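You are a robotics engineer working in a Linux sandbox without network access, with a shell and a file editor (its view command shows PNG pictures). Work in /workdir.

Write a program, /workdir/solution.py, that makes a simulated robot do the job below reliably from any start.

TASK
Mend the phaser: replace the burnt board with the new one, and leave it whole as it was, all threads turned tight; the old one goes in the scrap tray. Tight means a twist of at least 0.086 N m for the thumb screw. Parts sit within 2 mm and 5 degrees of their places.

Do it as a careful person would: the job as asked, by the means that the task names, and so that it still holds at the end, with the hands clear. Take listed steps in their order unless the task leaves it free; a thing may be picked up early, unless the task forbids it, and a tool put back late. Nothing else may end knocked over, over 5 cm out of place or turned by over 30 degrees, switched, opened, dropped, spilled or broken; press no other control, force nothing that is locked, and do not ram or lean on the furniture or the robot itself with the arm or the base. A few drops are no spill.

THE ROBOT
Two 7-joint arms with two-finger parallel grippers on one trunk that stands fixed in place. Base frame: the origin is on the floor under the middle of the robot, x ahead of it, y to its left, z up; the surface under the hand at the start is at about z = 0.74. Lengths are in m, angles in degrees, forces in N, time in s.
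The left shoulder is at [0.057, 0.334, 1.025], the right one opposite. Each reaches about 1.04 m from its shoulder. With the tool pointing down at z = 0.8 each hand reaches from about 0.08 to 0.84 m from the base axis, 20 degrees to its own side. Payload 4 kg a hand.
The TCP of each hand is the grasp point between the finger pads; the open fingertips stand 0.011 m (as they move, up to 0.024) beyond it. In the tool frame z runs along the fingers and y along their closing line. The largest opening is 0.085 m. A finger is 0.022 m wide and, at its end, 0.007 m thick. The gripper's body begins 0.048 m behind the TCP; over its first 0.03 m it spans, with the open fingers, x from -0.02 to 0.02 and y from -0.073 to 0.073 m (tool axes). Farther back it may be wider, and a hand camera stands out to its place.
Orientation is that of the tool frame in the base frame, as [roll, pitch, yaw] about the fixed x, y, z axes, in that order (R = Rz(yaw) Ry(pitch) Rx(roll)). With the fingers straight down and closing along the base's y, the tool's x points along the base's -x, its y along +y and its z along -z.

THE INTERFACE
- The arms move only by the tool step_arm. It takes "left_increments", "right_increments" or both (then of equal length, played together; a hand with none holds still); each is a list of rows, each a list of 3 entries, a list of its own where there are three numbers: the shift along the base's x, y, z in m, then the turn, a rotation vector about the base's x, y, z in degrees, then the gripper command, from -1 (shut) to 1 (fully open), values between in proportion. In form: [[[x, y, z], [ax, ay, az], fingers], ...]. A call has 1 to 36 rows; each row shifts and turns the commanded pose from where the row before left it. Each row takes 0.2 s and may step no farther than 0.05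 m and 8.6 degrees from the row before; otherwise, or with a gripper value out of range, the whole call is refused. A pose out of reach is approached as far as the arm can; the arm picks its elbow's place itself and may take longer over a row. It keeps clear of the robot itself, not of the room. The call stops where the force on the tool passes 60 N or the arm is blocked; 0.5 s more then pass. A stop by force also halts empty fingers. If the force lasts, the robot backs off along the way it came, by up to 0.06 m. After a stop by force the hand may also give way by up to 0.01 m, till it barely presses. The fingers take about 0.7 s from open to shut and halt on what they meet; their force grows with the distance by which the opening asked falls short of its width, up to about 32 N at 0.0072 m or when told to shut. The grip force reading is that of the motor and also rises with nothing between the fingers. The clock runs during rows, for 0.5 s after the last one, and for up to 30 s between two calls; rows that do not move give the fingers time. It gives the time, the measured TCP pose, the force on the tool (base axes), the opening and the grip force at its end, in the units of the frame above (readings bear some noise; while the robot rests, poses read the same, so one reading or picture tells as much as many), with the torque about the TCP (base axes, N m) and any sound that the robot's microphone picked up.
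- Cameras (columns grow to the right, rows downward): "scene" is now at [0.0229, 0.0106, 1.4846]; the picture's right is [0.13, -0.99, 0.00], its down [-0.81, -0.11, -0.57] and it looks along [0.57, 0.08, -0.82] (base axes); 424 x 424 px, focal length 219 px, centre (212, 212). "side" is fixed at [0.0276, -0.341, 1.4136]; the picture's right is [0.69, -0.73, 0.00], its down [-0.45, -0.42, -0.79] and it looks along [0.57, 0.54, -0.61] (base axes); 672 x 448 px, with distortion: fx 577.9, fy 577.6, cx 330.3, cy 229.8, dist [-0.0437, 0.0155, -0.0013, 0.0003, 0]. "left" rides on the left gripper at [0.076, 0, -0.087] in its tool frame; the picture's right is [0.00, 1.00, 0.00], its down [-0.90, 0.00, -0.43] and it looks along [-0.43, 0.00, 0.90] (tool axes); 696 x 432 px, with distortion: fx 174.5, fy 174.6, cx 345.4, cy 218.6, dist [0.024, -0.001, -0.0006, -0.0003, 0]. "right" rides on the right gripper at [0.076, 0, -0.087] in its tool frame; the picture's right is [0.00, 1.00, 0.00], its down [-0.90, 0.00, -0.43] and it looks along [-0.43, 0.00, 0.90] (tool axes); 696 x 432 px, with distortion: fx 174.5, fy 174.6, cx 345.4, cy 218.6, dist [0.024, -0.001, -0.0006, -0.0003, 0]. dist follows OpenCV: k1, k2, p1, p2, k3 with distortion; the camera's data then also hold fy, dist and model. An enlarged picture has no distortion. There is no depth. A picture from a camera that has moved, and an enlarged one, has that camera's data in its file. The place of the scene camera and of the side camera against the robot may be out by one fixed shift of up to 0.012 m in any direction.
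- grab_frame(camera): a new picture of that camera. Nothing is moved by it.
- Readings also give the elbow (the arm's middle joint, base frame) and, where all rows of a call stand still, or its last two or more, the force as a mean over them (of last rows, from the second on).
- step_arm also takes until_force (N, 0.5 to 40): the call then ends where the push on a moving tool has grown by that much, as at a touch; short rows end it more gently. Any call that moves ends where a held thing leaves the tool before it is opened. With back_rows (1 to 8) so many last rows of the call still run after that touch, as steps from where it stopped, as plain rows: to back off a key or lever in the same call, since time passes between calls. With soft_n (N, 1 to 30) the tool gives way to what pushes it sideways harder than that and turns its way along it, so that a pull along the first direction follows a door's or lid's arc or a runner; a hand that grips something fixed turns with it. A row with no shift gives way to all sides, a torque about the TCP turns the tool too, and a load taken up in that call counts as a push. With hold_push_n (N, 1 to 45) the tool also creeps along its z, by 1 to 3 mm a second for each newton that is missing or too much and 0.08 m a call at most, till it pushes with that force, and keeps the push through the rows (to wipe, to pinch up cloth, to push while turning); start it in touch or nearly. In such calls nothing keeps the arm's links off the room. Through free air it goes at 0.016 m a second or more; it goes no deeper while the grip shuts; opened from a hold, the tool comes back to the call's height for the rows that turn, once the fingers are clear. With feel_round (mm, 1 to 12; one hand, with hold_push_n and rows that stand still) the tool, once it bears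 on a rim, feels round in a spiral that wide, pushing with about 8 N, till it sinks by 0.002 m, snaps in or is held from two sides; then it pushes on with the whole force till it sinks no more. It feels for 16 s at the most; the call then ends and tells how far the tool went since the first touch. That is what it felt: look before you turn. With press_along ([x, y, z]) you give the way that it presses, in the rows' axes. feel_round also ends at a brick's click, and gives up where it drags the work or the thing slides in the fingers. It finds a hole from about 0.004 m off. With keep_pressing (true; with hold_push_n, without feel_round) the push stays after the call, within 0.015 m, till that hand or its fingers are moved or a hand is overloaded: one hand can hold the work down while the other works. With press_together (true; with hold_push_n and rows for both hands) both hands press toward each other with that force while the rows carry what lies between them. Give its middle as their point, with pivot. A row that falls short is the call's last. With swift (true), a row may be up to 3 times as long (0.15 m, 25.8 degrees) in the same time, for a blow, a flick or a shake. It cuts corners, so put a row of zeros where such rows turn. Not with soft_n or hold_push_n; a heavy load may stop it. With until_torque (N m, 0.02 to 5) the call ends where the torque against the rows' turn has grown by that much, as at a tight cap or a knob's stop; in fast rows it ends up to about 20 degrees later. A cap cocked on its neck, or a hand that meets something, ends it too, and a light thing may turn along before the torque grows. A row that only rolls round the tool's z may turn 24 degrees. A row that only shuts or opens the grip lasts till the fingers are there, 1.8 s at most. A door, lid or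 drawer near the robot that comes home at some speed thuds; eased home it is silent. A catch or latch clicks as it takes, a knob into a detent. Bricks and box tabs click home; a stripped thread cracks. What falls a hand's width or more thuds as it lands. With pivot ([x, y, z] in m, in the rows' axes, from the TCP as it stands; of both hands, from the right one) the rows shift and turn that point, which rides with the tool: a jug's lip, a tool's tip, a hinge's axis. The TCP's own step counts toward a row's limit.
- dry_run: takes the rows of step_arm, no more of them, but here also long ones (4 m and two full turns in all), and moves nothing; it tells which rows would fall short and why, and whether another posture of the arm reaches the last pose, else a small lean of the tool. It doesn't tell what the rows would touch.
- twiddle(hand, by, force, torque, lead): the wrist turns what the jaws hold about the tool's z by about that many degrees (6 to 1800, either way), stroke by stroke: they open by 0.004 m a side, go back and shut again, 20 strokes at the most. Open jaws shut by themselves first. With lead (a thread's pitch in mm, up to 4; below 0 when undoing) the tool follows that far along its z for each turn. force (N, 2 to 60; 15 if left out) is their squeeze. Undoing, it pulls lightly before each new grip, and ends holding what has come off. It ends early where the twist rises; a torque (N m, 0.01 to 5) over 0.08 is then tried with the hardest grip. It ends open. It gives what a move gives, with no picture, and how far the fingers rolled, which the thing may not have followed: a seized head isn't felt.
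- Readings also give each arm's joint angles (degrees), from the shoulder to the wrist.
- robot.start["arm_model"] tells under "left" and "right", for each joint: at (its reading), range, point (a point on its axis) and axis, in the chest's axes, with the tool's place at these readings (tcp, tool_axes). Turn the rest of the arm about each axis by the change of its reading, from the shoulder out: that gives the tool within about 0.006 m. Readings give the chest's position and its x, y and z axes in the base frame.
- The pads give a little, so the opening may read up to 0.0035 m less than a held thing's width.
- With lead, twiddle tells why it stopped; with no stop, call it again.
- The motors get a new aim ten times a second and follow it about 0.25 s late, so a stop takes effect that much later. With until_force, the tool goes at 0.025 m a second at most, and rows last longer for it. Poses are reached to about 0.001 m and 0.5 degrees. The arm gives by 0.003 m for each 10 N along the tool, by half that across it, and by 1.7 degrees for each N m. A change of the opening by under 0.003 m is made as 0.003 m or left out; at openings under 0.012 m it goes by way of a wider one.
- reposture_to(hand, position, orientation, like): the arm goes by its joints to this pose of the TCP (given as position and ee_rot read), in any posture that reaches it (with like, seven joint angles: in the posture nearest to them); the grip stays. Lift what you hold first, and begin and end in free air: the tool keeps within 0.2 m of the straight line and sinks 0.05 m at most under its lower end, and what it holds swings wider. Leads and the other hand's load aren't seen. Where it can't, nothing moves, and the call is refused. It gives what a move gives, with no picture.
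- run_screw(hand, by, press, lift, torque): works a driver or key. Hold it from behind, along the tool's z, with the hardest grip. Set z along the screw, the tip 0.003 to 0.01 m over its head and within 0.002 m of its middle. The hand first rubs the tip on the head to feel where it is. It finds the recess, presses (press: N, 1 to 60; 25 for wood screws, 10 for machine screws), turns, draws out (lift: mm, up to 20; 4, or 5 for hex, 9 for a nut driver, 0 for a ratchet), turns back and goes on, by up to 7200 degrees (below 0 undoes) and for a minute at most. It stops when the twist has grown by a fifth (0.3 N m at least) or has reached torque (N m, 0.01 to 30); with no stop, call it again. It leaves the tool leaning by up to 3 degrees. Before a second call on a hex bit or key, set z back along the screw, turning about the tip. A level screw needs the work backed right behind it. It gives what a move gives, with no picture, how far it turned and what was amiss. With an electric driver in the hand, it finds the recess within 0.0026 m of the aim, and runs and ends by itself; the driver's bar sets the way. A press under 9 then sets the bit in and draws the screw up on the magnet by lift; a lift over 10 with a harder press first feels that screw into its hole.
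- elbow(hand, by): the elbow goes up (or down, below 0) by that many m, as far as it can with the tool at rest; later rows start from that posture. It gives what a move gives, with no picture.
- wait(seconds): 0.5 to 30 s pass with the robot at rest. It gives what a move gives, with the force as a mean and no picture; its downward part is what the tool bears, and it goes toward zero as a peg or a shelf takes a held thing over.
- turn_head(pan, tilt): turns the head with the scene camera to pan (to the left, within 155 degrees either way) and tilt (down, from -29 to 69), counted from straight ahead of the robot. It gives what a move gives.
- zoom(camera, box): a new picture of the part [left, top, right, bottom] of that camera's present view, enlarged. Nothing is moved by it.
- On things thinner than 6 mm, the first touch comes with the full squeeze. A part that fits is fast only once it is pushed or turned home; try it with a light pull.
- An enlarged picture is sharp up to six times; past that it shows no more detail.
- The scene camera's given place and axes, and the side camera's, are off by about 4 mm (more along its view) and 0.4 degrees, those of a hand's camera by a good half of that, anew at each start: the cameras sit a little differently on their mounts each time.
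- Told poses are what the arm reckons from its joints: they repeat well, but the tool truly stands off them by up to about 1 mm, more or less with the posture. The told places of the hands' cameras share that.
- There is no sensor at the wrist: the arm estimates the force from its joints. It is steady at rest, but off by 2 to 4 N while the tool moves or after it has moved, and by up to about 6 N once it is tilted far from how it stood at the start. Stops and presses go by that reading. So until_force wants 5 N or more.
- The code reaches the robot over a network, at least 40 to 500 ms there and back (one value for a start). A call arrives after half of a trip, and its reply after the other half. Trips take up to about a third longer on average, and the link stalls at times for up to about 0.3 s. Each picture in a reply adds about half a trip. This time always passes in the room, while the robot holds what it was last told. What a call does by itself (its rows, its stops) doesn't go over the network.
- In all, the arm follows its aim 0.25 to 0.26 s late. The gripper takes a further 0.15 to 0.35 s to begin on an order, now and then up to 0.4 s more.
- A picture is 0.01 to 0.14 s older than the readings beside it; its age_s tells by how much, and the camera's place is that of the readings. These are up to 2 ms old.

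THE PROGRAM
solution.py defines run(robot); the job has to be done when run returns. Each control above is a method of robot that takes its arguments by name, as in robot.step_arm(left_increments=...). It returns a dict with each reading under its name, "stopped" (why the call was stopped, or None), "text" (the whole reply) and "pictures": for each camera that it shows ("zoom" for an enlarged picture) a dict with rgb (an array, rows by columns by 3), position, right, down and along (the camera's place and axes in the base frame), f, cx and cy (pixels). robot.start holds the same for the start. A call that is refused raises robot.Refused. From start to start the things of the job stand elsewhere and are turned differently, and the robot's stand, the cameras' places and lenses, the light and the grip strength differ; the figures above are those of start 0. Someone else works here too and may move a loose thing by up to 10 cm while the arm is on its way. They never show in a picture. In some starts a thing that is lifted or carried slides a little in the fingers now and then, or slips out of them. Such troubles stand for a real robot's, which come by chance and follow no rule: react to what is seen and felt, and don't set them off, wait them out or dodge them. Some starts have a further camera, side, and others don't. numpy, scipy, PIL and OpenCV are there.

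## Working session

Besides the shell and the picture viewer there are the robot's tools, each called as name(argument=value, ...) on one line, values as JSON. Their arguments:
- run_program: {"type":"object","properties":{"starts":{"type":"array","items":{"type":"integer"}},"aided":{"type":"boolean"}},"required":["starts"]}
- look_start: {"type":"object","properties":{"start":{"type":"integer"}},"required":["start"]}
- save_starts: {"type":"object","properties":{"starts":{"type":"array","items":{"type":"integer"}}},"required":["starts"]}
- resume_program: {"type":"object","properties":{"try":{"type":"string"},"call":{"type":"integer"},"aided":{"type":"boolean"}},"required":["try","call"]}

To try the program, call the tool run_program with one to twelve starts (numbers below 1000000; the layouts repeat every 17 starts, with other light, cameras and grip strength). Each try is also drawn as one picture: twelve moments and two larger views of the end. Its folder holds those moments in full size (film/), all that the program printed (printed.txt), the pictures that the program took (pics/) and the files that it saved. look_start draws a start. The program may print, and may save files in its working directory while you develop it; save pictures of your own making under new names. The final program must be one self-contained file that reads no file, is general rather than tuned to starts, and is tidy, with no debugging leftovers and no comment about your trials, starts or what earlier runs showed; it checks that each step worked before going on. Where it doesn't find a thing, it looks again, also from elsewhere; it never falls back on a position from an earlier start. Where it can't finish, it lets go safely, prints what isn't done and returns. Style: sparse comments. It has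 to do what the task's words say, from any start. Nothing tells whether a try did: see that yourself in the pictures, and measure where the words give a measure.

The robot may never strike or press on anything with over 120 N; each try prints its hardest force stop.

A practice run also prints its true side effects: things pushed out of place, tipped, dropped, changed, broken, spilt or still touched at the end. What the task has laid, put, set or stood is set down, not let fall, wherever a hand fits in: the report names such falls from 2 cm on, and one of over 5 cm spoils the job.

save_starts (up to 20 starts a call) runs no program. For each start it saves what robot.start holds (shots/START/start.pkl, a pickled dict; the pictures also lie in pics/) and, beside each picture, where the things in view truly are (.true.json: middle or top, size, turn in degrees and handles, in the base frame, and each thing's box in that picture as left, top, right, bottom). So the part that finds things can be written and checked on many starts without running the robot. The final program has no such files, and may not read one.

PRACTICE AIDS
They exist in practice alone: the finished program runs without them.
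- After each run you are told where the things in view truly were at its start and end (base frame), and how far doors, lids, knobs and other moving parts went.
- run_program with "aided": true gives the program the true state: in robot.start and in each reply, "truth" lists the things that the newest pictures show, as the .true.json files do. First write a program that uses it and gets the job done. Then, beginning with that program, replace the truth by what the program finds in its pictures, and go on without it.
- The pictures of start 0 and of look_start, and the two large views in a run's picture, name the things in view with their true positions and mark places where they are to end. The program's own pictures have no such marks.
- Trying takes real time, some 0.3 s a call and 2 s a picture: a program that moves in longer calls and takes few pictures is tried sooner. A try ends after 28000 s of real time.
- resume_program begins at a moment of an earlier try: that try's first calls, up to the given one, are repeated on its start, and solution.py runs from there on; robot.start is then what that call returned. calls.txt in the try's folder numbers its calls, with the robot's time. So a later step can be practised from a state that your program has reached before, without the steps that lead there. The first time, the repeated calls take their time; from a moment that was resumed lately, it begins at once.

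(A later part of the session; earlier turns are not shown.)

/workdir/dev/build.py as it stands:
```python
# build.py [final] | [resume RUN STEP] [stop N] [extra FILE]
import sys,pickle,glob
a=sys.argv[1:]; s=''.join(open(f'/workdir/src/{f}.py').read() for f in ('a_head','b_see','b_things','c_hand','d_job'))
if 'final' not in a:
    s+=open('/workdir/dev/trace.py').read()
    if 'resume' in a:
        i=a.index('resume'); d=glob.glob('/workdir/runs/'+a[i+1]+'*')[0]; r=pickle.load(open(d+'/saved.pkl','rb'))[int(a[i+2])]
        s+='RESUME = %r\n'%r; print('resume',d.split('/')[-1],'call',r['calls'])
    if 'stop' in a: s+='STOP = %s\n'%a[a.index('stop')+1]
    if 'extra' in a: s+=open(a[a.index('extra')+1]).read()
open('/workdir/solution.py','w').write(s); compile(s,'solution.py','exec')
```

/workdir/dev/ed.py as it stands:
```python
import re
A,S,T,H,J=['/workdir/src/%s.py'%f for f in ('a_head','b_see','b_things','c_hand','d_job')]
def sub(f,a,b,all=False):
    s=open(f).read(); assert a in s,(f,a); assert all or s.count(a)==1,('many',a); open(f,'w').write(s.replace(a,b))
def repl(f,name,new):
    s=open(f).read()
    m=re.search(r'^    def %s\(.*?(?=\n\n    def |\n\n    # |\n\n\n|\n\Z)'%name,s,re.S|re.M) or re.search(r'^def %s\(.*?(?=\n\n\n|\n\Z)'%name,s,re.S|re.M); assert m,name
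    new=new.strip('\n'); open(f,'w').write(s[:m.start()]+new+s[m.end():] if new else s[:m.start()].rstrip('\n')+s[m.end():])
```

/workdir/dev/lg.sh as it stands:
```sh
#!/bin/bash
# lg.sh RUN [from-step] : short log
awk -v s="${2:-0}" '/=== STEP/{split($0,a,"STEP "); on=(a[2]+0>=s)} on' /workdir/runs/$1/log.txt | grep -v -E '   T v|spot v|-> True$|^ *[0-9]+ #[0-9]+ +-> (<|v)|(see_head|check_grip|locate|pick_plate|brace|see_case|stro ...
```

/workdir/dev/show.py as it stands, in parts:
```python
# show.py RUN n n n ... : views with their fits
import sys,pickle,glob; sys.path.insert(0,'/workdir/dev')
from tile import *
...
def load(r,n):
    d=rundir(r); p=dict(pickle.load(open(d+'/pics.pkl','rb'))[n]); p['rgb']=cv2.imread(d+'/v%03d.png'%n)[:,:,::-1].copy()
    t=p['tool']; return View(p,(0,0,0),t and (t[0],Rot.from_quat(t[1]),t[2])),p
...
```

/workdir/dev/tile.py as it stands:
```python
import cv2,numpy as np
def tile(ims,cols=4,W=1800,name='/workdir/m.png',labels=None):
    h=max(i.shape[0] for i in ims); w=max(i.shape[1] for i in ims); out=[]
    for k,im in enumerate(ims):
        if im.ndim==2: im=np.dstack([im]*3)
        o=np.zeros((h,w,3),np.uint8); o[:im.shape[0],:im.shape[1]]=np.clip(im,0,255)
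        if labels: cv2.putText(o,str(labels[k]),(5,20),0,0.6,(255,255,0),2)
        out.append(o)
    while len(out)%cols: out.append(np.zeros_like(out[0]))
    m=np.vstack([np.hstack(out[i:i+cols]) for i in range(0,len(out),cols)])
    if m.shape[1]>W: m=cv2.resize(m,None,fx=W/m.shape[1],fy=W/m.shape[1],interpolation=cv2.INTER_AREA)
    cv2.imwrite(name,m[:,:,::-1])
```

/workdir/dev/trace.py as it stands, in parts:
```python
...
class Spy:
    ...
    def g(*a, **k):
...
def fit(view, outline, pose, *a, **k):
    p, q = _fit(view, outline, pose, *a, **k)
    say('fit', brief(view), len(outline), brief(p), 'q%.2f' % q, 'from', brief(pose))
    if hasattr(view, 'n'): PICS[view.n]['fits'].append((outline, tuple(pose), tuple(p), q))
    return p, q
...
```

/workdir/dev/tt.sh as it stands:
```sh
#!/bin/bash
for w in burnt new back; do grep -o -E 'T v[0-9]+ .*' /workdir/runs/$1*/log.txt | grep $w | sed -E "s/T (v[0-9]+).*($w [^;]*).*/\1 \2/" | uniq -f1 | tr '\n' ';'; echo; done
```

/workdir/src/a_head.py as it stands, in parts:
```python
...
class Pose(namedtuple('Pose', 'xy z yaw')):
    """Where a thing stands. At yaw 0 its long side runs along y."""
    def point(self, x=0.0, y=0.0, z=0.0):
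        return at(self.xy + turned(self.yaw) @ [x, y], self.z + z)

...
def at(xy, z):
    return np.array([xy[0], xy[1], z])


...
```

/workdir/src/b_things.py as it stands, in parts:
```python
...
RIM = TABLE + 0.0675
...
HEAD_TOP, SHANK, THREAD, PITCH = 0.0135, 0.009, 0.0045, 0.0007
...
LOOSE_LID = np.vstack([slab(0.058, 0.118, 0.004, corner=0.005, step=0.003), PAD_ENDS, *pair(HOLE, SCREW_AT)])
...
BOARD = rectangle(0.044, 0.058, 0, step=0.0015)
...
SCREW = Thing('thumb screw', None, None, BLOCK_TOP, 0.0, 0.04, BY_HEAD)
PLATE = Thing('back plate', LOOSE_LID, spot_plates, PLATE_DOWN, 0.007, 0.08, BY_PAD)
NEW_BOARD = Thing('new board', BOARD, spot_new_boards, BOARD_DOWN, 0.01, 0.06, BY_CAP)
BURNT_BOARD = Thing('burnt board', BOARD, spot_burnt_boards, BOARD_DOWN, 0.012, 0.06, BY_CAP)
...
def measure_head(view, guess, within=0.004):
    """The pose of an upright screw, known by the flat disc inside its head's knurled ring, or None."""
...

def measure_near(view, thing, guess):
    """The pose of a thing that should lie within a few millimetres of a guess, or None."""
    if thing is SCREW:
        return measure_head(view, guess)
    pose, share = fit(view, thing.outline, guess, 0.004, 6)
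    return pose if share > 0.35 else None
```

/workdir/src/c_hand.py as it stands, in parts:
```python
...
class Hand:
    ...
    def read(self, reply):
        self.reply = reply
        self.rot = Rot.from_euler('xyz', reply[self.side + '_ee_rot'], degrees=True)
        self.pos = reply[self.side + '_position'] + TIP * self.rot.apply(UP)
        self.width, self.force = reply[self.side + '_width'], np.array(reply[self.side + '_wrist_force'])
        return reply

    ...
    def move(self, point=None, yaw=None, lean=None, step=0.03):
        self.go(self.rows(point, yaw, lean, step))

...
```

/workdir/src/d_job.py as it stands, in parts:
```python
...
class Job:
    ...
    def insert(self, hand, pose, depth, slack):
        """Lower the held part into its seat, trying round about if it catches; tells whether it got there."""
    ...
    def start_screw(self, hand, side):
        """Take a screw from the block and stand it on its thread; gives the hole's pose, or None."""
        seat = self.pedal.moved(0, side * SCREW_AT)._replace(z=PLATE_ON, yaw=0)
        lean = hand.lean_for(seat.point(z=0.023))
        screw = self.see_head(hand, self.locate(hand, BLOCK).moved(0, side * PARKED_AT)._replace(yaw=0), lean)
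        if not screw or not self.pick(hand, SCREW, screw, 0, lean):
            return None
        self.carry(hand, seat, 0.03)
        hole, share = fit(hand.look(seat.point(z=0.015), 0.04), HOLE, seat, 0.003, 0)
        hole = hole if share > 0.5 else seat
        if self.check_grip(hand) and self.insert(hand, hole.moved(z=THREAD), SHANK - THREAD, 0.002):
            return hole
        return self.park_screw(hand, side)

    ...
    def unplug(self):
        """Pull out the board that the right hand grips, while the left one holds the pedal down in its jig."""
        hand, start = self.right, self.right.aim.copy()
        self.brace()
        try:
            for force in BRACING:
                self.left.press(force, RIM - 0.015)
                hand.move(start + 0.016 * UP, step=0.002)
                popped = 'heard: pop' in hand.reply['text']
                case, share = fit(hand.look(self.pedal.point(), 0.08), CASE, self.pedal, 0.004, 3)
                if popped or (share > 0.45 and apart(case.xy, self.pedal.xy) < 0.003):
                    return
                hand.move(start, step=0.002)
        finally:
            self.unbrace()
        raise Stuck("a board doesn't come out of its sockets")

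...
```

View /workdir/m.png

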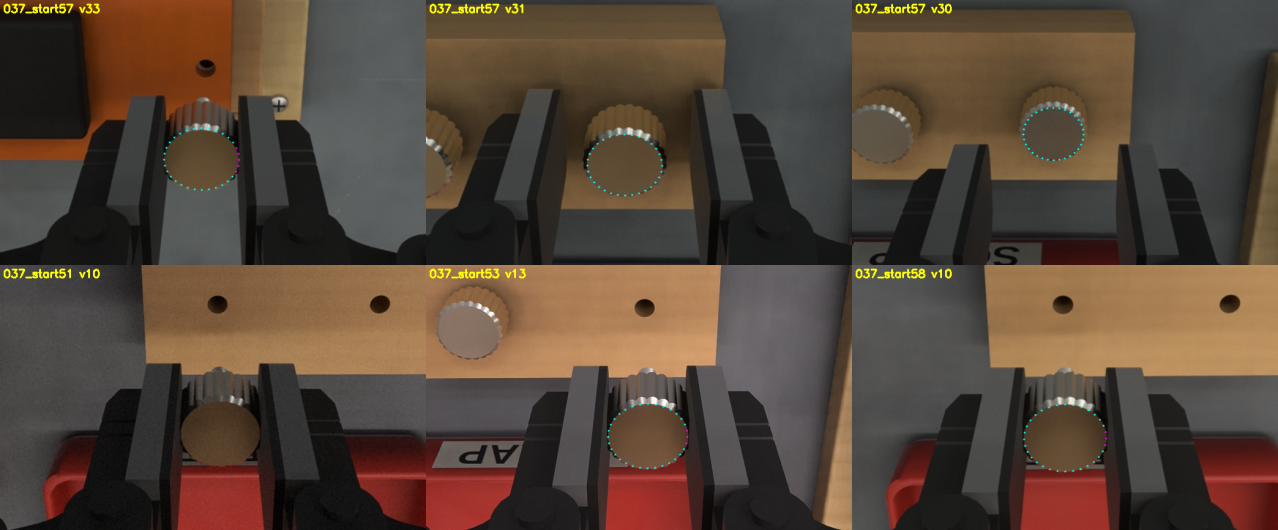

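```bash
cd /workdir && cat > /tmp/t5.py <<'EOF'
import sys; sys.path.insert(0,'/workdir/dev')
from show import *
import re
for d in sorted(glob.glob('/workdir/runs/037_*')+glob.glob('/workdir/runs/025_*')+glob.glob('/workdir/runs/036_*')):
    L=open(d+'/log.txt').read(); P=pickle.load(open(d+'/pics.pkl','rb')); o=[]; r=d.split('/')[-1]
    for m in re.finditer(r'check_grip +[RL]\n(?:.*T v.*\n)?.*fit v(\d+) (\d+) <([^>]*)> q(\S+) from <([^>]*)>',L):
        n=int(m.group(1)); g=np.array([float(x.replace('y','')) for x in m.group(5).split()]); f=np.array([float(x.replace('y','')) for x in m.group(3).split()])
        name,out,dz=('new board',BOARD,3.5) if m.group(2)=='130' else ('back plate',LOOSE_LID,1.4)
        t=[t for t in P[n]['truth'] if t['name']==name]
        if not t: continue
        t=t[0]; v,_=load(r,n); G=Pose(g[:2]/1000,g[2]/1000,g[3])
        p,q=fit(v,out,G,0.004,6,0.004)
        o.append('(%.1f,%.1f y%.1f q%s) R(%.1f,%.1f,%.1f q%.2f) T(%.0f,%.0f,%.1f) t%d'%(*(f-g)[[0,1,3]],m.group(4),*(p.point()-G.point())*1000,q,*(np.array(t['centre'])*1000-g[:3]-[0,0,dz]),t.get('tilt',0)))
    print(d[-2:],' | '.join(o))
EOF
python /tmp/t5.py
```

```text
18 (0.2,-1.0 y0.6 q0.76) R(0.3,-1.0,-0.3 q0.81) T(0,0,0.2) t1 | (-0.6,0.3 y-0.1 q0.36) R(-0.4,0.7,-0.6 q0.62) T(-0,2,-0.2) t0
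35 (-1.1,0.1 y0.2 q0.66) R(-1.5,0.2,0.8 q0.71) T(1,0,-0.1) t0 | (0.2,0.1 y0.0 q0.65) R(0.4,0.2,-0.3 q0.62) T(0,-0,0.5) t0
37 (1.6,0.3 y-5.3 q0.65) R(2.7,0.8,2.2 q0.62) T(1,0,0.9) t0 | (0.3,0.0 y0.0 q0.56) R(0.3,0.1,-0.1 q0.74) T(1,-1,0.2) t0
38 (0.1,0.0 y-0.9 q0.59) R(0.1,-0.2,0.0 q0.51) T(1,-0,0.3) t1
39 (1.3,-0.3 y0.0 q0.74) R(2.1,0.1,1.7 q0.83) T(-0,-1,-0.2) t0 | (-0.5,0.2 y0.1 q0.76) R(-0.5,0.2,0.0 q0.72) T(-0,-0,0.2) t0
41 (-0.9,0.0 y0.0 q0.74) R(-0.8,0.1,-0.3 q0.74) T(-0,1,0.2) t0 | (0.3,-0.4 y0.1 q0.61) R(0.2,-0.3,0.2 q0.74) T(1,1,0.5) t0
42 (1.2,-0.2 y6.4 q0.72) R(0.9,-0.4,0.5 q0.84) T(0,0,0.5) t0 | (0.5,-0.2 y0.2 q0.71) R(0.4,-0.2,0.1 q0.82) T(-0,0,0.4) t0
43 
44 (0.3,0.1 y-0.5 q0.63) R(0.7,0.2,1.3 q0.76) T(-0,0,0.0) t0 | (-1.2,0.5 y0.0 q0.38) R(-0.7,-0.1,-1.0 q0.68) T(-1,0,-0.4) t0
47 (0.0,0.3 y-6.5 q0.56) R(-0.2,0.5,0.2 q0.67) T(0,-0,-0.2) t0 | (0.2,-0.1 y0.1 q0.69) R(0.3,-0.1,-0.1 q0.74) T(-0,-0,0.2) t0
48 (-0.7,0.1 y-1.3 q0.68) R(-0.7,0.1,0.0 q0.69) T(-1,2,0.3) t0 | (-0.4,-0.6 y-0.2 q0.56) R(-0.1,-0.3,-0.6 q0.83) T(-0,1,0.1) t0
49 (1.0,-0.5 y-0.1 q0.70) R(1.2,-0.5,0.4 q0.70) T(1,0,0.1) t0 | (-0.8,-0.3 y0.0 q0.67) R(-0.7,-0.3,-0.2 q0.57) T(0,-0,0.2) t0
43 (-0.6,-0.4 y-6.3 q0.62) R(-0.4,-0.5,-0.5 q0.71) T(-3,0,1.3) t9 | (0.3,-0.3 y0.2 q0.83) R(0.2,-0.3,0.2 q0.88) T(-1,1,0.7) t0
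50 (-0.5,0.2 y-0.2 q0.67) R(-0.3,0.1,-0.4 q0.77) T(1,-1,-0.4) t0 | (-0.7,-0.4 y0.0 q0.51) R(-0.4,-0.7,-0.5 q0.65) T(0,-1,0.1) t0
51 (0.1,0.9 y-0.6 q0.57) R(0.0,0.9,0.1 q0.52) T(1,0,0.0) t0 | (0.1,0.5 y0.1 q0.69) R(0.1,0.5,-0.1 q0.77) T(-1,1,0.6) t0
52 (-1.4,0.6 y-0.4 q0.71) R(-1.0,0.6,-0.9 q0.68) T(-1,0,-0.3) t0 | (-0.5,-0.6 y-0.1 q0.45) R(-0.2,-0.3,-0.5 q0.83) T(-0,-1,-0.1) t0
53 (1.2,-0.4 y0.1 q0.65) R(1.1,-0.4,-0.3 q0.72) T(-0,-0,0.2) t0 | (-0.4,0.5 y0.0 q0.64) R(-0.3,0.4,-0.2 q0.73) T(1,0,0.5) t0
54 (0.4,-0.6 y-0.2 q0.65) R(0.9,-0.4,1.1 q0.77) T(-1,0,-0.6) t0 | (-0.2,0.0 y0.2 q0.65) R(-0.2,0.0,0.1 q0.68) T(0,0,0.6) t0
55 (-0.6,-0.6 y-1.1 q0.54) R(-0.8,-0.5,0.4 q0.46) T(0,-1,-0.5) t0 | (-0.6,0.0 y-0.1 q0.59) R(-0.5,-0.2,-0.2 q0.81) T(-1,0,-0.4) t0
56 (1.1,0.0 y-0.2 q0.82) R(1.2,0.1,0.3 q0.69) T(0,0,-0.6) t0 | (-0.1,0.6 y0.1 q0.57) R(0.0,0.6,-0.4 q0.70) T(-0,0,0.5) t0
57 (-1.6,-0.1 y0.0 q0.75) R(-1.4,-0.1,-0.2 q0.83) T(-1,-0,0.5) t0 | (0.1,0.0 y-0.1 q0.66) R(-0.1,-0.3,0.5 q0.67) T(-0,-1,1.0) t0
58 (-0.7,-0.4 y6.2 q0.65) R(-1.4,-0.8,1.6 q0.69) T(0,-1,0.5) t0 | (0.3,-0.5 y0.1 q0.84) R(0.4,-0.5,-0.3 q0.80) T(1,-1,0.2) t0
59 (-0.3,-0.6 y-1.1 q0.63) R(0.1,-0.4,-0.3 q0.68) T(-1,-0,0.1) t0 | (-0.3,0.7 y-0.2 q0.48) R(-0.0,0.5,-0.6 q0.69) T(0,0,-0.1) t0
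60 (-1.2,-0.3 y-0.2 q0.64) R(-1.8,0.1,1.3 q0.71) T(-0,-0,0.3) t0 | (-0.4,-0.3 y0.0 q0.85) R(-0.4,-0.3,-0.1 q0.84) T(1,0,0.4) t0
61 (0.6,0.2 y-0.2 q0.80) R(0.8,0.2,0.3 q0.86) T(0,1,-0.4) t0 | (0.6,-0.2 y0.2 q0.76) R(0.8,-0.1,-0.4 q0.89) T(0,-1,0.3) t0
```

```bash
cd /workdir && grep -H -E " press " runs/037_*/log.txt | sed -E 's/runs\/037_start([0-9]+)\/log.txt: *[0-9]+ #[0-9]+ +/\1 /; s/  +/ /g' | sort -k3,4 -s | cut -c1-110; grep -h -E "\* l .*until" runs/037_*/log.txt | grep -E "\-(59|60)\.[0-9], -(89|90|88|91)" | sed -E 's/.*\} //; s/stopped in.*/STOP/' | cut -c1-100; grep -c snap runs/037_*/log.txt | tr '\n' ' '
```

```text
51 press l 19 n 4 dpos [-0.6 0. -5.6] daim [ -3. 3.9 -12. ] F [-1.1 -0.8 11.6]
52 press l 19 n 4 dpos [-0.7 -0.1 -5.5] daim [ -1.8 3.8 -12. ] F [-0.5 -0.2 12.5]
54 press l 19 n 4 dpos [-0.1 -0.4 -5.7] daim [ -1.3 3.2 -12. ] F [ 0. -1.6 14.4]
61 press l 19 n 4 dpos [-0.2 -0.1 -6. ] daim [ -1.3 2.3 -12. ] F [-0.8 1.7 12.4]
50 press l 22 n 5 dpos [ 0.8 -0.3 -0.6] daim [ 0.2 2. -15. ] F [ 0.4 -0.2 23.4]
51 press l 22 n 4 dpos [ 0. 0.5 -0.3] daim [ 0.3 3.1 -12. ] F [-0.7 1.1 23.3]
52 press l 22 n 6 dpos [-1. 0.3 -0.8] daim [ 0.2 4. -18. ] F [-1.7 -1. 22.3]
53 press l 22 n 5 dpos [-2.2 0.8 -0.6] daim [ -1.8 1.5 -15. ] F [-2. 1.2 26.4]
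54 press l 22 n 5 dpos [-4.8 -0.2 -1.3] daim [ -2.9 0.4 -15. ] F [-4.4 4.7 22.6]
55 press l 22 n 6 dpos [-0.2 -0.1 -0.4] daim [ -2.2 2.4 -18. ] F [-1.9 1.2 25.2]
56 press l 22 n 6 dpos [ 4.1 -0.1 -1.8] daim [ 0.6 2.8 -18. ] F [ 0.6 -0.8 26.6]
57 press l 22 n 5 dpos [-0.3 0.2 -0.4] daim [ -2.5 1.1 -15. ] F [-0.4 0.1 23.2]
58 press l 22 n 4 dpos [-1.2 -0.5 -0. ] daim [ -2. -1.5 -12. ] F [-1.2 0.3 24.3]
59 press l 22 n 5 dpos [ 0.1 -0.1 -0.3] daim [ -0.1 2.5 -15. ] F [-0.1 0.5 23.7]
60 press l 22 n 7 dpos [-0.1 -0.2 -0. ] daim [ -2.8 2.6 -21. ] F [-0.8 0.8 24.7]
61 press l 22 n 8 dpos [ 5. -1.8 -2. ] daim [ -1.4 -0.5 -24. ] F [ 3.7 -1.9 24.3]
51 press l 30 n 7 dpos [ 0.5 0.1 -0.2] daim [ -4. 5.1 -21. ] F [-1.3 1.1 30.4]
52 press l 30 n 9 dpos [ 0. 0. -0.2] daim [ -3.6 6. -27. ] F [-1.3 1.2 31.2]
54 press l 30 n 8 dpos [ 0.2 -0. -0.2] daim [ -3.5 3.6 -24. ] F [-2.8 1.1 35. ]
50 press r 19 n 4 dpos [-0.9 0.1 -5.9] daim [ -2.9 -2. -12. ] F [ 0.7 1.2 13.5]
53 press r 19 n 4 dpos [ 0.3 0.3 -5.7] daim [ -2.5 -1.5 -12. ] F [ 0.2 -0.3 13.7]
55 press r 19 n 4 dpos [-0.3 0.1 -5.9] daim [ -1.6 0.2 -12. ] F [1. 0.8 9.7]
56 press r 19 n 4 dpos [ 0.1 0. -5.9] daim [ -2.9 -0. -12. ] F [-0.5 -1.2 14.1]
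57 press r 19 n 5 dpos [-0.2 0. -6. ] daim [ -1.3 -2.2 -15. ] F [ 0.6 -1. 13.2]
58 press r 19 n 4 dpos [-1. 0.3 -5.9] daim [ -2.6 -0.8 -12. ] F [-0.3 -0.3 12.4]
59 press r 19 n 3 dpos [-0.8 -0. -5.8] daim [-1.8 -1.7 -9. ] F [1.8 0.9 8.8]
60 press r 19 n 4 dpos [-0.6 0.1 -5.8] daim [ -1.1 -2.7 -12. ] F [ 0.2 -1.2 10.6]
50 press r 30 n 7 dpos [ 0.1 0.4 -0.1] daim [ -5. -5.1 -21. ] F [-2.1 -0.6 30.5]
53 press r 30 n 7 dpos [ 0.1 0.2 -0.2] daim [ -5.9 -1.2 -21. ] F [-2.3 -1.3 34.1]
55 press r 30 n 10 dpos [ 0.8 0.5 -0.2] daim [ -6.6 -1.4 -30. ] F [-0.6 0. 32.9]
56 press r 30 n 7 dpos [-0. 0. -0.1] daim [ -6.3 -3.4 -21. ] F [-0.7 -0.2 30.6]
57 press r 30 n 9 dpos [ 0.2 0.1 -0.1] daim [ -5.2 -5.5 -27. ] F [-1.1 -0.3 31.8]
58 press r 30 n 8 dpos [0.3 0.5 0. ] daim [ -6.5 -3. -24. ] F [-1.4 -1.4 33.8]
59 press r 30 n 7 dpos [ 1.2 0.6 -0.4] daim [ -5.3 -2.5 -21. ] F [ 0. -0.1 31.8]
60 press r 30 n 9 dpos [ 0.1 0.1 -0.1] daim [ -6.2 -3.4 -27. ] F [-1.7 0.1 31.2]
61 press r 30 n 9 dpos [ 0. 0.3 -0.2] daim [ -5.2 -3.3 -27. ] F [-1.7 -0.8 31.7]
[549.5  50.2 803.6] [180.0, -60.1, -90.0] F [1.2, 0.5, 0.5] w 0.0493 STOP
[550.1  99.4 804.7] [-179.7, -60.0, -89.9] F [-0.5, 2.9, 3.3] w 0.0493 STOP
[649.2   0.6 803.9] [-180.0, -59.8, -89.7] F [1.6, 1.1, 1.5] w 0.0491 STOP
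[548.4  -0.7 804.4] [-179.7, -59.9, -89.4] F [-0.1, 0.7, 3.1] w 0.0493 STOP
[599.6  48.9 804.3] [-179.8, -59.9, -90.3] F [-1.5, -0.5, 1.1] w 0.0491 STOP
[699.9   0.3 804.4] [-179.5, -59.8, -89.9] F [0.0, 0.8, 3.8] w 0.0491 STOP
[550.1  49.7 803.7] [179.7, -60.0, -89.4] F [2.9, 1.2, 1.9] w 0.0492 STOP
[649.5 100.3 804. ] [-179.8, -59.8, -90.4] F [-1.4, 0.4, 2.8] w 0.0493 STOP
[549.1  49.7 803.8] [180.0, -59.8, -89.2] F [-0.5, -3.8, 3.2] w 0.0492 STOP
[550.  -49.8 804.2] [-179.9, -60.0, -89.5] F [1.0, 0.3, 1.3] w 0.0493 STOP
[699.5 -50.2 803.5] [-179.9, -59.8, -90.1] F [0.6, 0.4, 1.4] w 0.0491 STOP
[700.3   0.7 804.3] [-180.0, -60.1, -89.2] F [1.6, -1.5, -0.3] w 0.0492 STOP
runs/037_start50/log.txt:1 runs/037_start51/log.txt:1 runs/037_start52/log.txt:1 runs/037_start53/log.txt:1 runs/037_start54/log.txt:1 runs/037_start55/log.txt:1 runs/037_start56/log.txt:1 runs/037_start57/log.txt:1 runs/037_start58/log.txt:1 runs/037_start59/log.txt:1 runs/037_start60/log.txt:1 runs/037_start61/log.txt:1 
```

```bash
cd /workdir && cat > /tmp/e6.py <<'EOF'
exec(open('/workdir/dev/ed.py').read())
repl(H,'press','''
    def press(self, force, floor, give=0.0005):
        """Bear down with a force, or till a floor is reached. The bending arm also pushes sideways:
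        steer against any skid, and give way by so many metres for each newton."""
        start = self.pos.copy()
        for _ in range(15):
            if self.force[2] > force or self.pos[2] < floor:
                break
            self.move(self.aim + at(give * self.force + 0.6 * (start - self.pos), -0.003))
''')
sub(J,"self.left.press(force, RIM - 0.015)","self.left.press(force, RIM - 0.015, give=0)")
repl(T,'measure_near','''
def measure_near(view, thing, guess):
    """The pose of a thing that should lie within a few millimetres of a guess, or None."""
    if thing is SCREW:
        # A screw slides along its length, which shows as a shift toward the camera.
        head, sight = measure_head(view, guess), view.position - guess.point(z=HEAD_TOP)
        if head is None:
            return None
        slide = sight * ((guess.xy - head.xy) @ sight[:2]) / (sight[:2] @ sight[:2])
        return Pose(head.xy + slide[:2], head.z + slide[2], head.yaw)
    pose, share = fit(view, thing.outline, guess, 0.004, 6, 0.002 * (thing is PLATE))
    return pose._replace(z=guess.z) if share > 0.35 else None
''')
sub(J,"SHANK - THREAD, 0.002):","SHANK - THREAD, 0.0023):")
EOF
python /tmp/e6.py && python dev/build.py && grep -n "s6 pick\|pick " runs/037_start55/log.txt | tail -5 | cut -c1-150; dev/lg.sh 037_start55 6 | head -14
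```

```text
161:  415 #145    pick  R new board <589.3 97.8 748.5 y-130.3> -130.3 [0.0000 -0.0000]
198:  490 #196    pick  R back plate <553.9 -42.4 746.2 y-0.2> -0.2125 [0.0000 0.0000]
220:  506 #209    pick  R back plate <558.2 56.8 746.2 y-0.2> -0.2242 [0.0000 0.0000]
256:  548 #241    pick  R thumb screw <655.7 -207.3 758.0 y0.0> 0 [0.6846 -1.3347]
292:  716 #283    pick  R thumb screw <656.2 -251.6 758.0 y0.0> 0 [0.0000 -0.0000]
 484 #191 === STEP 6 putting the plate on
 484 #191 put_plate_on 
 488 #194 fit v24 244 <700.5 -59.1 807.5 y-0.1> q0.76 from <700.2 -59.4 807.5 y0.4>
 488 #194 pick_for R back plate <700.5 -59.1 811.5 y-0.1>
 490 #196 fit v25 276 <553.9 -42.4 746.2 y-0.2> q0.72 from <553.2 -42.5 746.2 y0.0>
 490 #196 pick R back plate <553.9 -42.4 746.2 y-0.2> -0.2125 [0.0000 0.0000]
 495 #199 * r uf8 [553.7 -42. 747.7] [180.0, -0.3, 179.9] F [1.6, 1.3, -1.4] w 0.0601 
 495 #200 fit v26 276 <558.0 -43.3 746.2 y0.1> q0.00 from <553.9 -42.4 746.2 y-0.2>
 496 #201 -> False
 496 #201 -> False
 496 #201 -> False
 496 #201 put_plate_on 
 501 #204 fit v27 244 <700.6 -58.8 807.5 y-0.1> q0.87 from <700.5 -59.1 807.5 y-0.1>
 501 #204 pick_for R back plate <700.6 -58.8 811.5 y-0.1>
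```

```bash
cd /workdir && cat > solution.py <<'EOF'
import numpy as np
def run(robot):
    def ang():
        z = robot.zoom(camera='right', box=[260, 190, 430, 296])
        t = z['truth']['things'] if isinstance(z['truth'], dict) else z['truth']
        return [a['yaw'] for a in t if a['name'] == 'thumb screw' and a['centre'][1] < 0]
    def step(a):
        r = robot.step_arm(right_increments=[[[0, 0, 0], [0, 0, a], -1]] + [[[0, 0, 0], [0, 0, 0], -1]] * 3)
        return r
    print('open', robot.start['right_moment'], robot.start['right_ee_rot'], ang())
    r = step(0); print('shut', r['right_moment'], ang())
    for a in [-2] * 7 + [2] * 8 + [4] * 8 + [8] * 5:
        r = step(a); print(a, r['right_ee_rot'][2], r['right_moment'][2], ang(), 'crack' if 'crack' in r['text'] else '', end=' | ')
EOF
```

```text
(no output)
```

resume_program(try="037_start54", call=296, aided=true)

```text
start 54: the program ran to its end; ended at 868 s after 59 calls; force stops 0; side effects: fp screw1 is still touched; picture: runs/038_start54/film.png
truly, at the start (base frame, m): back plate middle [0.6, -0.01, 0.813], turned -90.0 degrees; new board middle [0.663, 0.225, 0.752], turned -143.0 degrees; thumb screw middle [0.6, 0.043, 0.813], turned -90.0 degrees; thumb screw middle [0.6, -0.062, 0.813], turned -90.0 degrees; scrap top [0.662, -0.193, 0.744], turned -90.0 degrees; phaser pedal middle [0.6, -0.01, 0.783], turned -90.0 degrees; bone top nut middle [0.565, 0.401, 0.753], turned 0.0 degrees; bush nut middle [0.545, 0.449, 0.752], turned -39.0 degrees; bush washer middle [0.583, 0.449, 0.757], turned -90.0 degrees; screw block middle [0.555, -0.18, 0.749], turned -90.0 degrees; pole piece middle [0.582, -0.296, 0.759], turned -90.0 degrees; bush nut middle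 [0.545, 0.491, 0.752], turned -56.0 degrees; bush washer middle [0.583, 0.491, 0.757], turned -90.0 degrees; fittings board middle [0.565, 0.485, 0.748], turned -90.0 degrees; pole piece middle [0.582, -0.328, 0.759], turned -90.0 degrees; pole piece middle [0.618, -0.296, 0.759], turned -90.0 degrees
truly, at the end (base frame, m): back plate middle [0.6, -0.01, 0.813], turned -90.0 degrees; new board middle [0.6, 0.005, 0.792], turned -90.0 degrees; thumb screw middle [0.599, 0.043, 0.813], turned 60.0 degrees; thumb screw middle [0.6, -0.062, 0.814], turned 129.0 degrees; burnt board middle [0.659, -0.192, 0.756], turned -90.0 degrees; scrap top [0.662, -0.193, 0.744], turned -90.0 degrees; phaser pedal middle [0.6, -0.009, 0.783], turned -90.0 degrees; screw block middle [0.555, -0.18, 0.749], turned -90.0 degrees; scrap tray middle [0.662, -0.193, 0.751], turned -90.0 degrees; pole piece middle [0.582, -0.296, 0.759], turned -90.0 degrees; pole piece middle [0.618, -0.296, 0.759], turned -90.0 degrees; pole piece middle [0.582, -0.328, 0.759], turned -90.0 degrees; pole piece middle [0.618, -0.328, 0.759], turned -90.0 degrees; pole block middle [0.6, -0.344, 0.748], turned -90.0 degrees; pole piece middle [0.582, -0.36, 0.759], turned -90.0 degrees; pole piece middle [0.618, -0.36, 0.759], turned -90.0 degrees
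open [0.07, 0.25, 0.16] [-179.4, 0.5, 11.4] [57.0]
shut [-0.03, 0.26, 0.19] [57.0]
-2 9.8 0.23 [55.0]  | -2 7.7 0.03 [54.0]  | -2 5.7 0.23 [52.0]  | -2 3.6 -0.01 [50.0]  | -2 1.6 -0.03 [49.0]  | -2 -0.4 0.22 [47.0]  | -2 -2.3 0.35 [45.0]  | 2 -0.6 0.26 [46.0]  | 2 1.4 -0.03 [47.0]  | 2 3.5 -0.06 [48.0]  | 2 5.4 0.02 [50.0]  | 2 7.5 -0.02 [52.0]  | 2 9.6 0.15 [54.0]  | 2 11.3 0.1 [55.0]  | 2 13.4 0.13 [57.0]  | 4 17.5 0.17 [62.0]  | 4 21.5 -0.04 [66.0]  | 4 25.6 0.06 [70.0]  | 4 29.4 -0.03 [73.0]  | 4 33.5 0.11 [77.0]  | 4 37.3 0.07 [81.0]  | 4 41.3 0.16 [85.0]  | 4 45.5 0.14 [90.0]  | 8 53.5 0.18 [97.0]  | 8 61.5 0.06 [105.0]  | 8 69.5 0.04 [113.0]  | 8 77.3 0.07 [121.0]  | 8 85.4 0.03 [129.0]  |
```

```bash
cd /workdir && grep -l -i "torque" runs/0[01]*_start0/printed.txt runs/0[01]*_start0/log.txt 2>/dev/null; grep -h -i "torque" runs/00*_start0/printed.txt runs/01[0-7]*_start0/printed.txt | cut -c1-330 | head -30; for s in 50 51 52 53 54 55 56 57 58 59 60 61; do echo -n "$s: "; grep -h -o -E "fingers rolled: [0-9.]+ \| strokes: [0-9]+ \| stopped: the twist" runs/037_start$s/log.txt | sed -E 's/fingers rolled: ([0-9]+).* strokes: ([0-9]+).*/\1(\2)/' | tr '\n' ' '; grep -E "T v" runs/037_start$s/log.txt | tail -3 | head -1 | grep -o -E "thumb [^;]*" | tr '\n' ';'; echo; done
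```

```text
runs/016_start0/printed.txt
runs/017_start0/printed.txt
     | stopped: the twist at the wrist rose to the torque asked for
     | stopped: the twist at the wrist rose to the torque asked for
     | stopped: the twist at the wrist rose to the torque asked for
     | stopped: the twist at the wrist rose to the torque asked for
     | stopped: the twist at the wrist rose to the torque asked for
     | stopped: the twist at the wrist rose to the torque asked for
     | stopped: the twist at the wrist rose to the torque asked for
50: 305(4) 299(4) thumb 550 43 813 y148 t0;thumb 506 -202 759 y166 t0;
51: 295(4) 289(4) thumb 550 93 813 y149 t0;thumb 505 -151 759 y175 t0;
52: 305(4) 273(4) thumb 649 -8 813 y151 t0;thumb 605 -252 759 y177 t0;
53: 289(4) 283(5) thumb 550 -8 813 y150 t0;thumb 506 -252 759 y179 t0;
54: 305(4) 289(4) thumb 601 43 813 y150 t0;thumb 555 -203 759 y183 t0;
55: 269(5) 224(3) thumb 699 -7 813 y176 t0;thumb 656 -252 759 y179 t0;
56: 304(4) 273(4) thumb 550 43 813 y148 t0;thumb 505 -202 759 y178 t0;
57: 300(4) 279(4) thumb 651 93 813 y250 t0;thumb 606 -152 759 y175 t0;
58: 311(4) 299(4) thumb 551 42 813 y152 t0;thumb 506 -201 759 y181 t0;
59: 299(4) 293(5) thumb 550 -57 813 y150 t0;thumb 505 -303 759 y173 t0;
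60: 305(4) 289(4) thumb 700 -58 813 y148 t0;thumb 656 -302 759 y177 t0;
61: 310(4) 289(4) thumb 700 -7 813 y145 t0;thumb 656 -253 759 y181 t0;
```

```bash
cd /workdir && grep -i -B8 -A2 "twist at the wrist" runs/016_start0/printed.txt | cut -c1-200 | head -70; echo ......;  grep -i -B7 -A2 "twist at the wrist" runs/017_start0/printed.txt | cut -c1-200 | head -40
```

```text
   T back [0.551, 0.039, 0.813] y-90 t0; thumb [0.506, -0.109, 0.759] y48 t0; thumb [0.55, -0.013, 0.816] y96 t0; phaser [0.55, 0.04, 0.783] y-90 t0
tw t 516.1 p [0.5485, -0.0115, 0.8402] rot [-179.1, 0.8, -150.2] F [0.6, -2.2, -1.5] M [0.4, 0.08, 0.06] w 0.0252 gf 0.0 J [52, 51, 38, 74, -31, 64, -162]
     | fingers rolled: 920.0
     | strokes: 6
   T back [0.55, 0.041, 0.813] y-90 t0; thumb [0.506, -0.109, 0.759] y48 t0; thumb [0.55, -0.012, 0.814] y-105 t0; phaser [0.55, 0.041, 0.783] y-90 t0
tw t 553.1 p [0.5491, -0.0122, 0.8398] rot [179.2, -0.9, 31.7] F [-0.4, -1.6, -4.2] M [0.01, -0.02, 0.14] w 0.0252 gf 0.0 J [30, 48, -7, 73, 7, 59, -6]
     | fingers rolled: 219.0
     | strokes: 4
     | stopped: the twist at the wrist rose to the torque asked for
   T back [0.55, 0.04, 0.813] y-90 t0; thumb [0.506, -0.109, 0.759] y48 t0; thumb [0.55, -0.013, 0.813] y18 t0; phaser [0.55, 0.04, 0.783] y-90 t0
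......
tw 0.09 t 565.1 p [0.5504, -0.0114, 0.838] rot [-180.0, -0.1, 29.9] F [-1.2, -2.2, -1.9] M [0.33, -0.06, 0.07] w 0.0252 gf 0.0 J [29, 48, -7, 72, 6, 60, -7]
     | fingers rolled: 2.0
     | strokes: 2
     | stopped: the twist at the wrist rose to the torque asked for
  Y 15.0 [0.55, -0.012, 0.813]
tw 0.11 t 577.4 p [0.5492, -0.0122, 0.838] rot [-179.9, -0.2, 25.9] F [-1.1, -1.3, -1.5] M [0.08, -0.11, -0.01] w 0.0252 gf 0.0 J [30, 48, -6, 73, 5, 59, -10]
     | fingers rolled: 2.0
     | strokes: 2
     | stopped: the twist at the wrist rose to the torque asked for
  Y 11.0 [0.55, -0.013, 0.813]
tw 0.13 t 590.2 p [0.5498, -0.0119, 0.8383] rot [-179.8, -0.3, 21.7] F [-1.2, -2.4, -1.9] M [0.31, -0.13, 0.09] w 0.0252 gf 0.0 J [30, 48, -5, 73, 4, 59, -14]
     | fingers rolled: 2.0
     | strokes: 2
     | stopped: the twist at the wrist rose to the torque asked for
  Y 7.0 [0.55, -0.012, 0.813]
tw 0.16 t 603.2 p [0.5509, -0.012, 0.8376] rot [-179.9, 0.1, 16.2] F [-4.1, -1.5, -2.2] M [0.19, -0.66, 0.06] w 0.0252 gf 0.1 J [31, 48, -4, 72, 3, 60, -19]
     | fingers rolled: 2.0
     | strokes: 2
     | stopped: the twist at the wrist rose to the torque asked for
  Y 2.0 [0.55, -0.013, 0.813]
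tw 0.20 t 615.8 p [0.5491, -0.0121, 0.8378] rot [-179.9, 0.1, 9.0] F [-0.7, 0.6, -1.2] M [-0.14, 0.07, 0.02] w 0.0252 gf 0.1 J [32, 48, -2, 72, 1, 60, -25]
     | fingers rolled: 2.0
     | strokes: 2
     | stopped: the twist at the wrist rose to the torque asked for
  Y -3.0 [0.55, -0.013, 0.813]
tw 0.25 t 630.6 p [0.5514, -0.0122, 0.8367] rot [179.9, 0.1, -26.7] F [-1.0, -0.9, -0.7] M [0.09, -0.1, 0.17] w 0.0252 gf 0.0 J [36, 48, 7, 72, -6, 60, -55]
     | fingers rolled: 29.0
     | strokes: 2
     | stopped: the twist at the wrist rose to the torque asked for
  Y -7.0 [0.55, -0.012, 0.813]
tw 0.30 t 640.4 p [0.549, -0.0126, 0.8383] rot [-179.8, 0.1, -116.9] F [0.1, -2.3, -1.9] M [0.37, -0.01, 0.04] w 0.0252 gf 0.0 J [48, 50, 30, 74, -25, 63, -133]
```

```bash
cd /workdir && cat > solution.py <<'EOF'
import numpy as np
def run(robot):
    def ang():
        z = robot.zoom(camera='right', box=[260, 190, 430, 296])
        t = z['truth']['things'] if isinstance(z['truth'], dict) else z['truth']
        return [a['yaw'] for a in t if a['name'] == 'thumb screw' and a['centre'][1] < 0][0]
    def turn(a, n, **k):
        return robot.step_arm(right_increments=[[[0, 0, 0], [0, 0, a], -1]] * n, **k)
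    turn(0, 2)
    for T in (0.02, 0.04, 0.06, 0.086, 0.12, 0.15, 0.18, 0.04, 0.086, 0.15):
        turn((120 - ang()) / 12, 12)
        a0 = ang(); r = turn(-2.4, 36, until_torque=T)
        print(T, 'from', a0, 'to', ang(), 'hand', r['right_ee_rot'][2], (r['stopped'] or '')[:110])
EOF
```

```text
(no output)
```

resume_program(try="037_start54", call=296, aided=true)

```text
start 54: the program ran to its end; ended at 891 s after 51 calls; force stops 0; side effects: fp screw1 is still touched; picture: runs/039_start54/film.png
truly, at the start (base frame, m): back plate middle [0.6, -0.01, 0.813], turned -90.0 degrees; new board middle [0.663, 0.225, 0.752], turned -143.0 degrees; thumb screw middle [0.6, 0.043, 0.813], turned -90.0 degrees; thumb screw middle [0.6, -0.062, 0.813], turned -90.0 degrees; scrap top [0.662, -0.193, 0.744], turned -90.0 degrees; phaser pedal middle [0.6, -0.01, 0.783], turned -90.0 degrees; bone top nut middle [0.565, 0.401, 0.753], turned 0.0 degrees; bush nut middle [0.545, 0.449, 0.752], turned -39.0 degrees; bush washer middle [0.583, 0.449, 0.757], turned -90.0 degrees; screw block middle [0.555, -0.18, 0.749], turned -90.0 degrees; pole piece middle [0.582, -0.296, 0.759], turned -90.0 degrees; bush nut middle [0.545, 0.491, 0.752], turned -56.0 degrees; bush washer middle [0.583, 0.491, 0.757], turned -90.0 degrees; fittings board middle [0.565, 0.485, 0.748], turned -90.0 degrees; pole piece middle [0.582, -0.328, 0.759], turned -90.0 degrees; pole piece middle [0.618, -0.296, 0.759], turned -90.0 degrees
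truly, at the end (base frame, m): back plate middle [0.6, -0.01, 0.813], turned -91.0 degrees; thumb screw middle [0.6, 0.043, 0.813], turned 59.0 degrees; thumb screw middle [0.599, -0.062, 0.813], turned 72.0 degrees; burnt board middle [0.659, -0.192, 0.756], turned -90.0 degrees; scrap top [0.662, -0.193, 0.744], turned -90.0 degrees; phaser pedal middle [0.6, -0.009, 0.783], turned -91.0 degrees; screw block middle [0.555, -0.18, 0.749], turned -90.0 degrees; scrap tray middle [0.662, -0.193, 0.751], turned -90.0 degrees; pole piece middle [0.582, -0.296, 0.759], turned -90.0 degrees; pole piece middle [0.618, -0.296, 0.759], turned -90.0 degrees; pole piece middle [0.582, -0.328, 0.759], turned -90.0 degrees; pole piece middle [0.618, -0.328, 0.759], turned -90.0 degrees; pole block middle [0.6, -0.344, 0.748], turned -90.0 degrees; pole piece middle [0.582, -0.36, 0.759], turned -90.0 degrees; pole piece middle [0.618, -0.36, 0.759], turned -90.0 degrees; maple spacer middle [0.686, -0.348, 0.754], turned -90.0 degrees
0.02 from 120.0 to 118.0 hand 73.1 stopped in row 3 (right hand): the torque grew by the amount asked; the commanded pose is now the measured one
0.04 from 120.0 to 114.0 hand 68.7 stopped in row 4 (right hand): the torque grew by the amount asked; the commanded pose is now the measured one
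0.06 from 120.0 to 105.0 hand 60.2 stopped in row 8 (right hand): the torque grew by the amount asked; the commanded pose is now the measured one
0.086 from 119.0 to 116.0 hand 70.3 stopped in row 3 (right hand): the torque grew by the amount asked; the commanded pose is now the measured one
0.12 from 119.0 to 57.0 hand 11.7 stopped in row 28 (right hand): the torque grew by the amount asked; the commanded pose is now the measured on
0.15 from 120.0 to 91.0 hand 45.4 stopped in row 14 (right hand): the torque grew by the amount asked; the commanded pose is now the measured on
0.18 from 120.0 to 52.0 hand 5.8 stopped in row 31 (right hand): the torque grew by the amount asked; the commanded pose is now the measured on
0.04 from 119.0 to 118.0 hand 72.7 stopped in row 2 (right hand): the torque grew by the amount asked; the commanded pose is now the measured one
0.086 from 120.0 to 115.0 hand 69.6 stopped in row 4 (right hand): the torque grew by the amount asked; the commanded pose is now the measured one
0.15 from 120.0 to 72.0 hand 27.3 stopped in row 21 (right hand): the torque grew by the amount asked; the commanded pose is now the measured on
```

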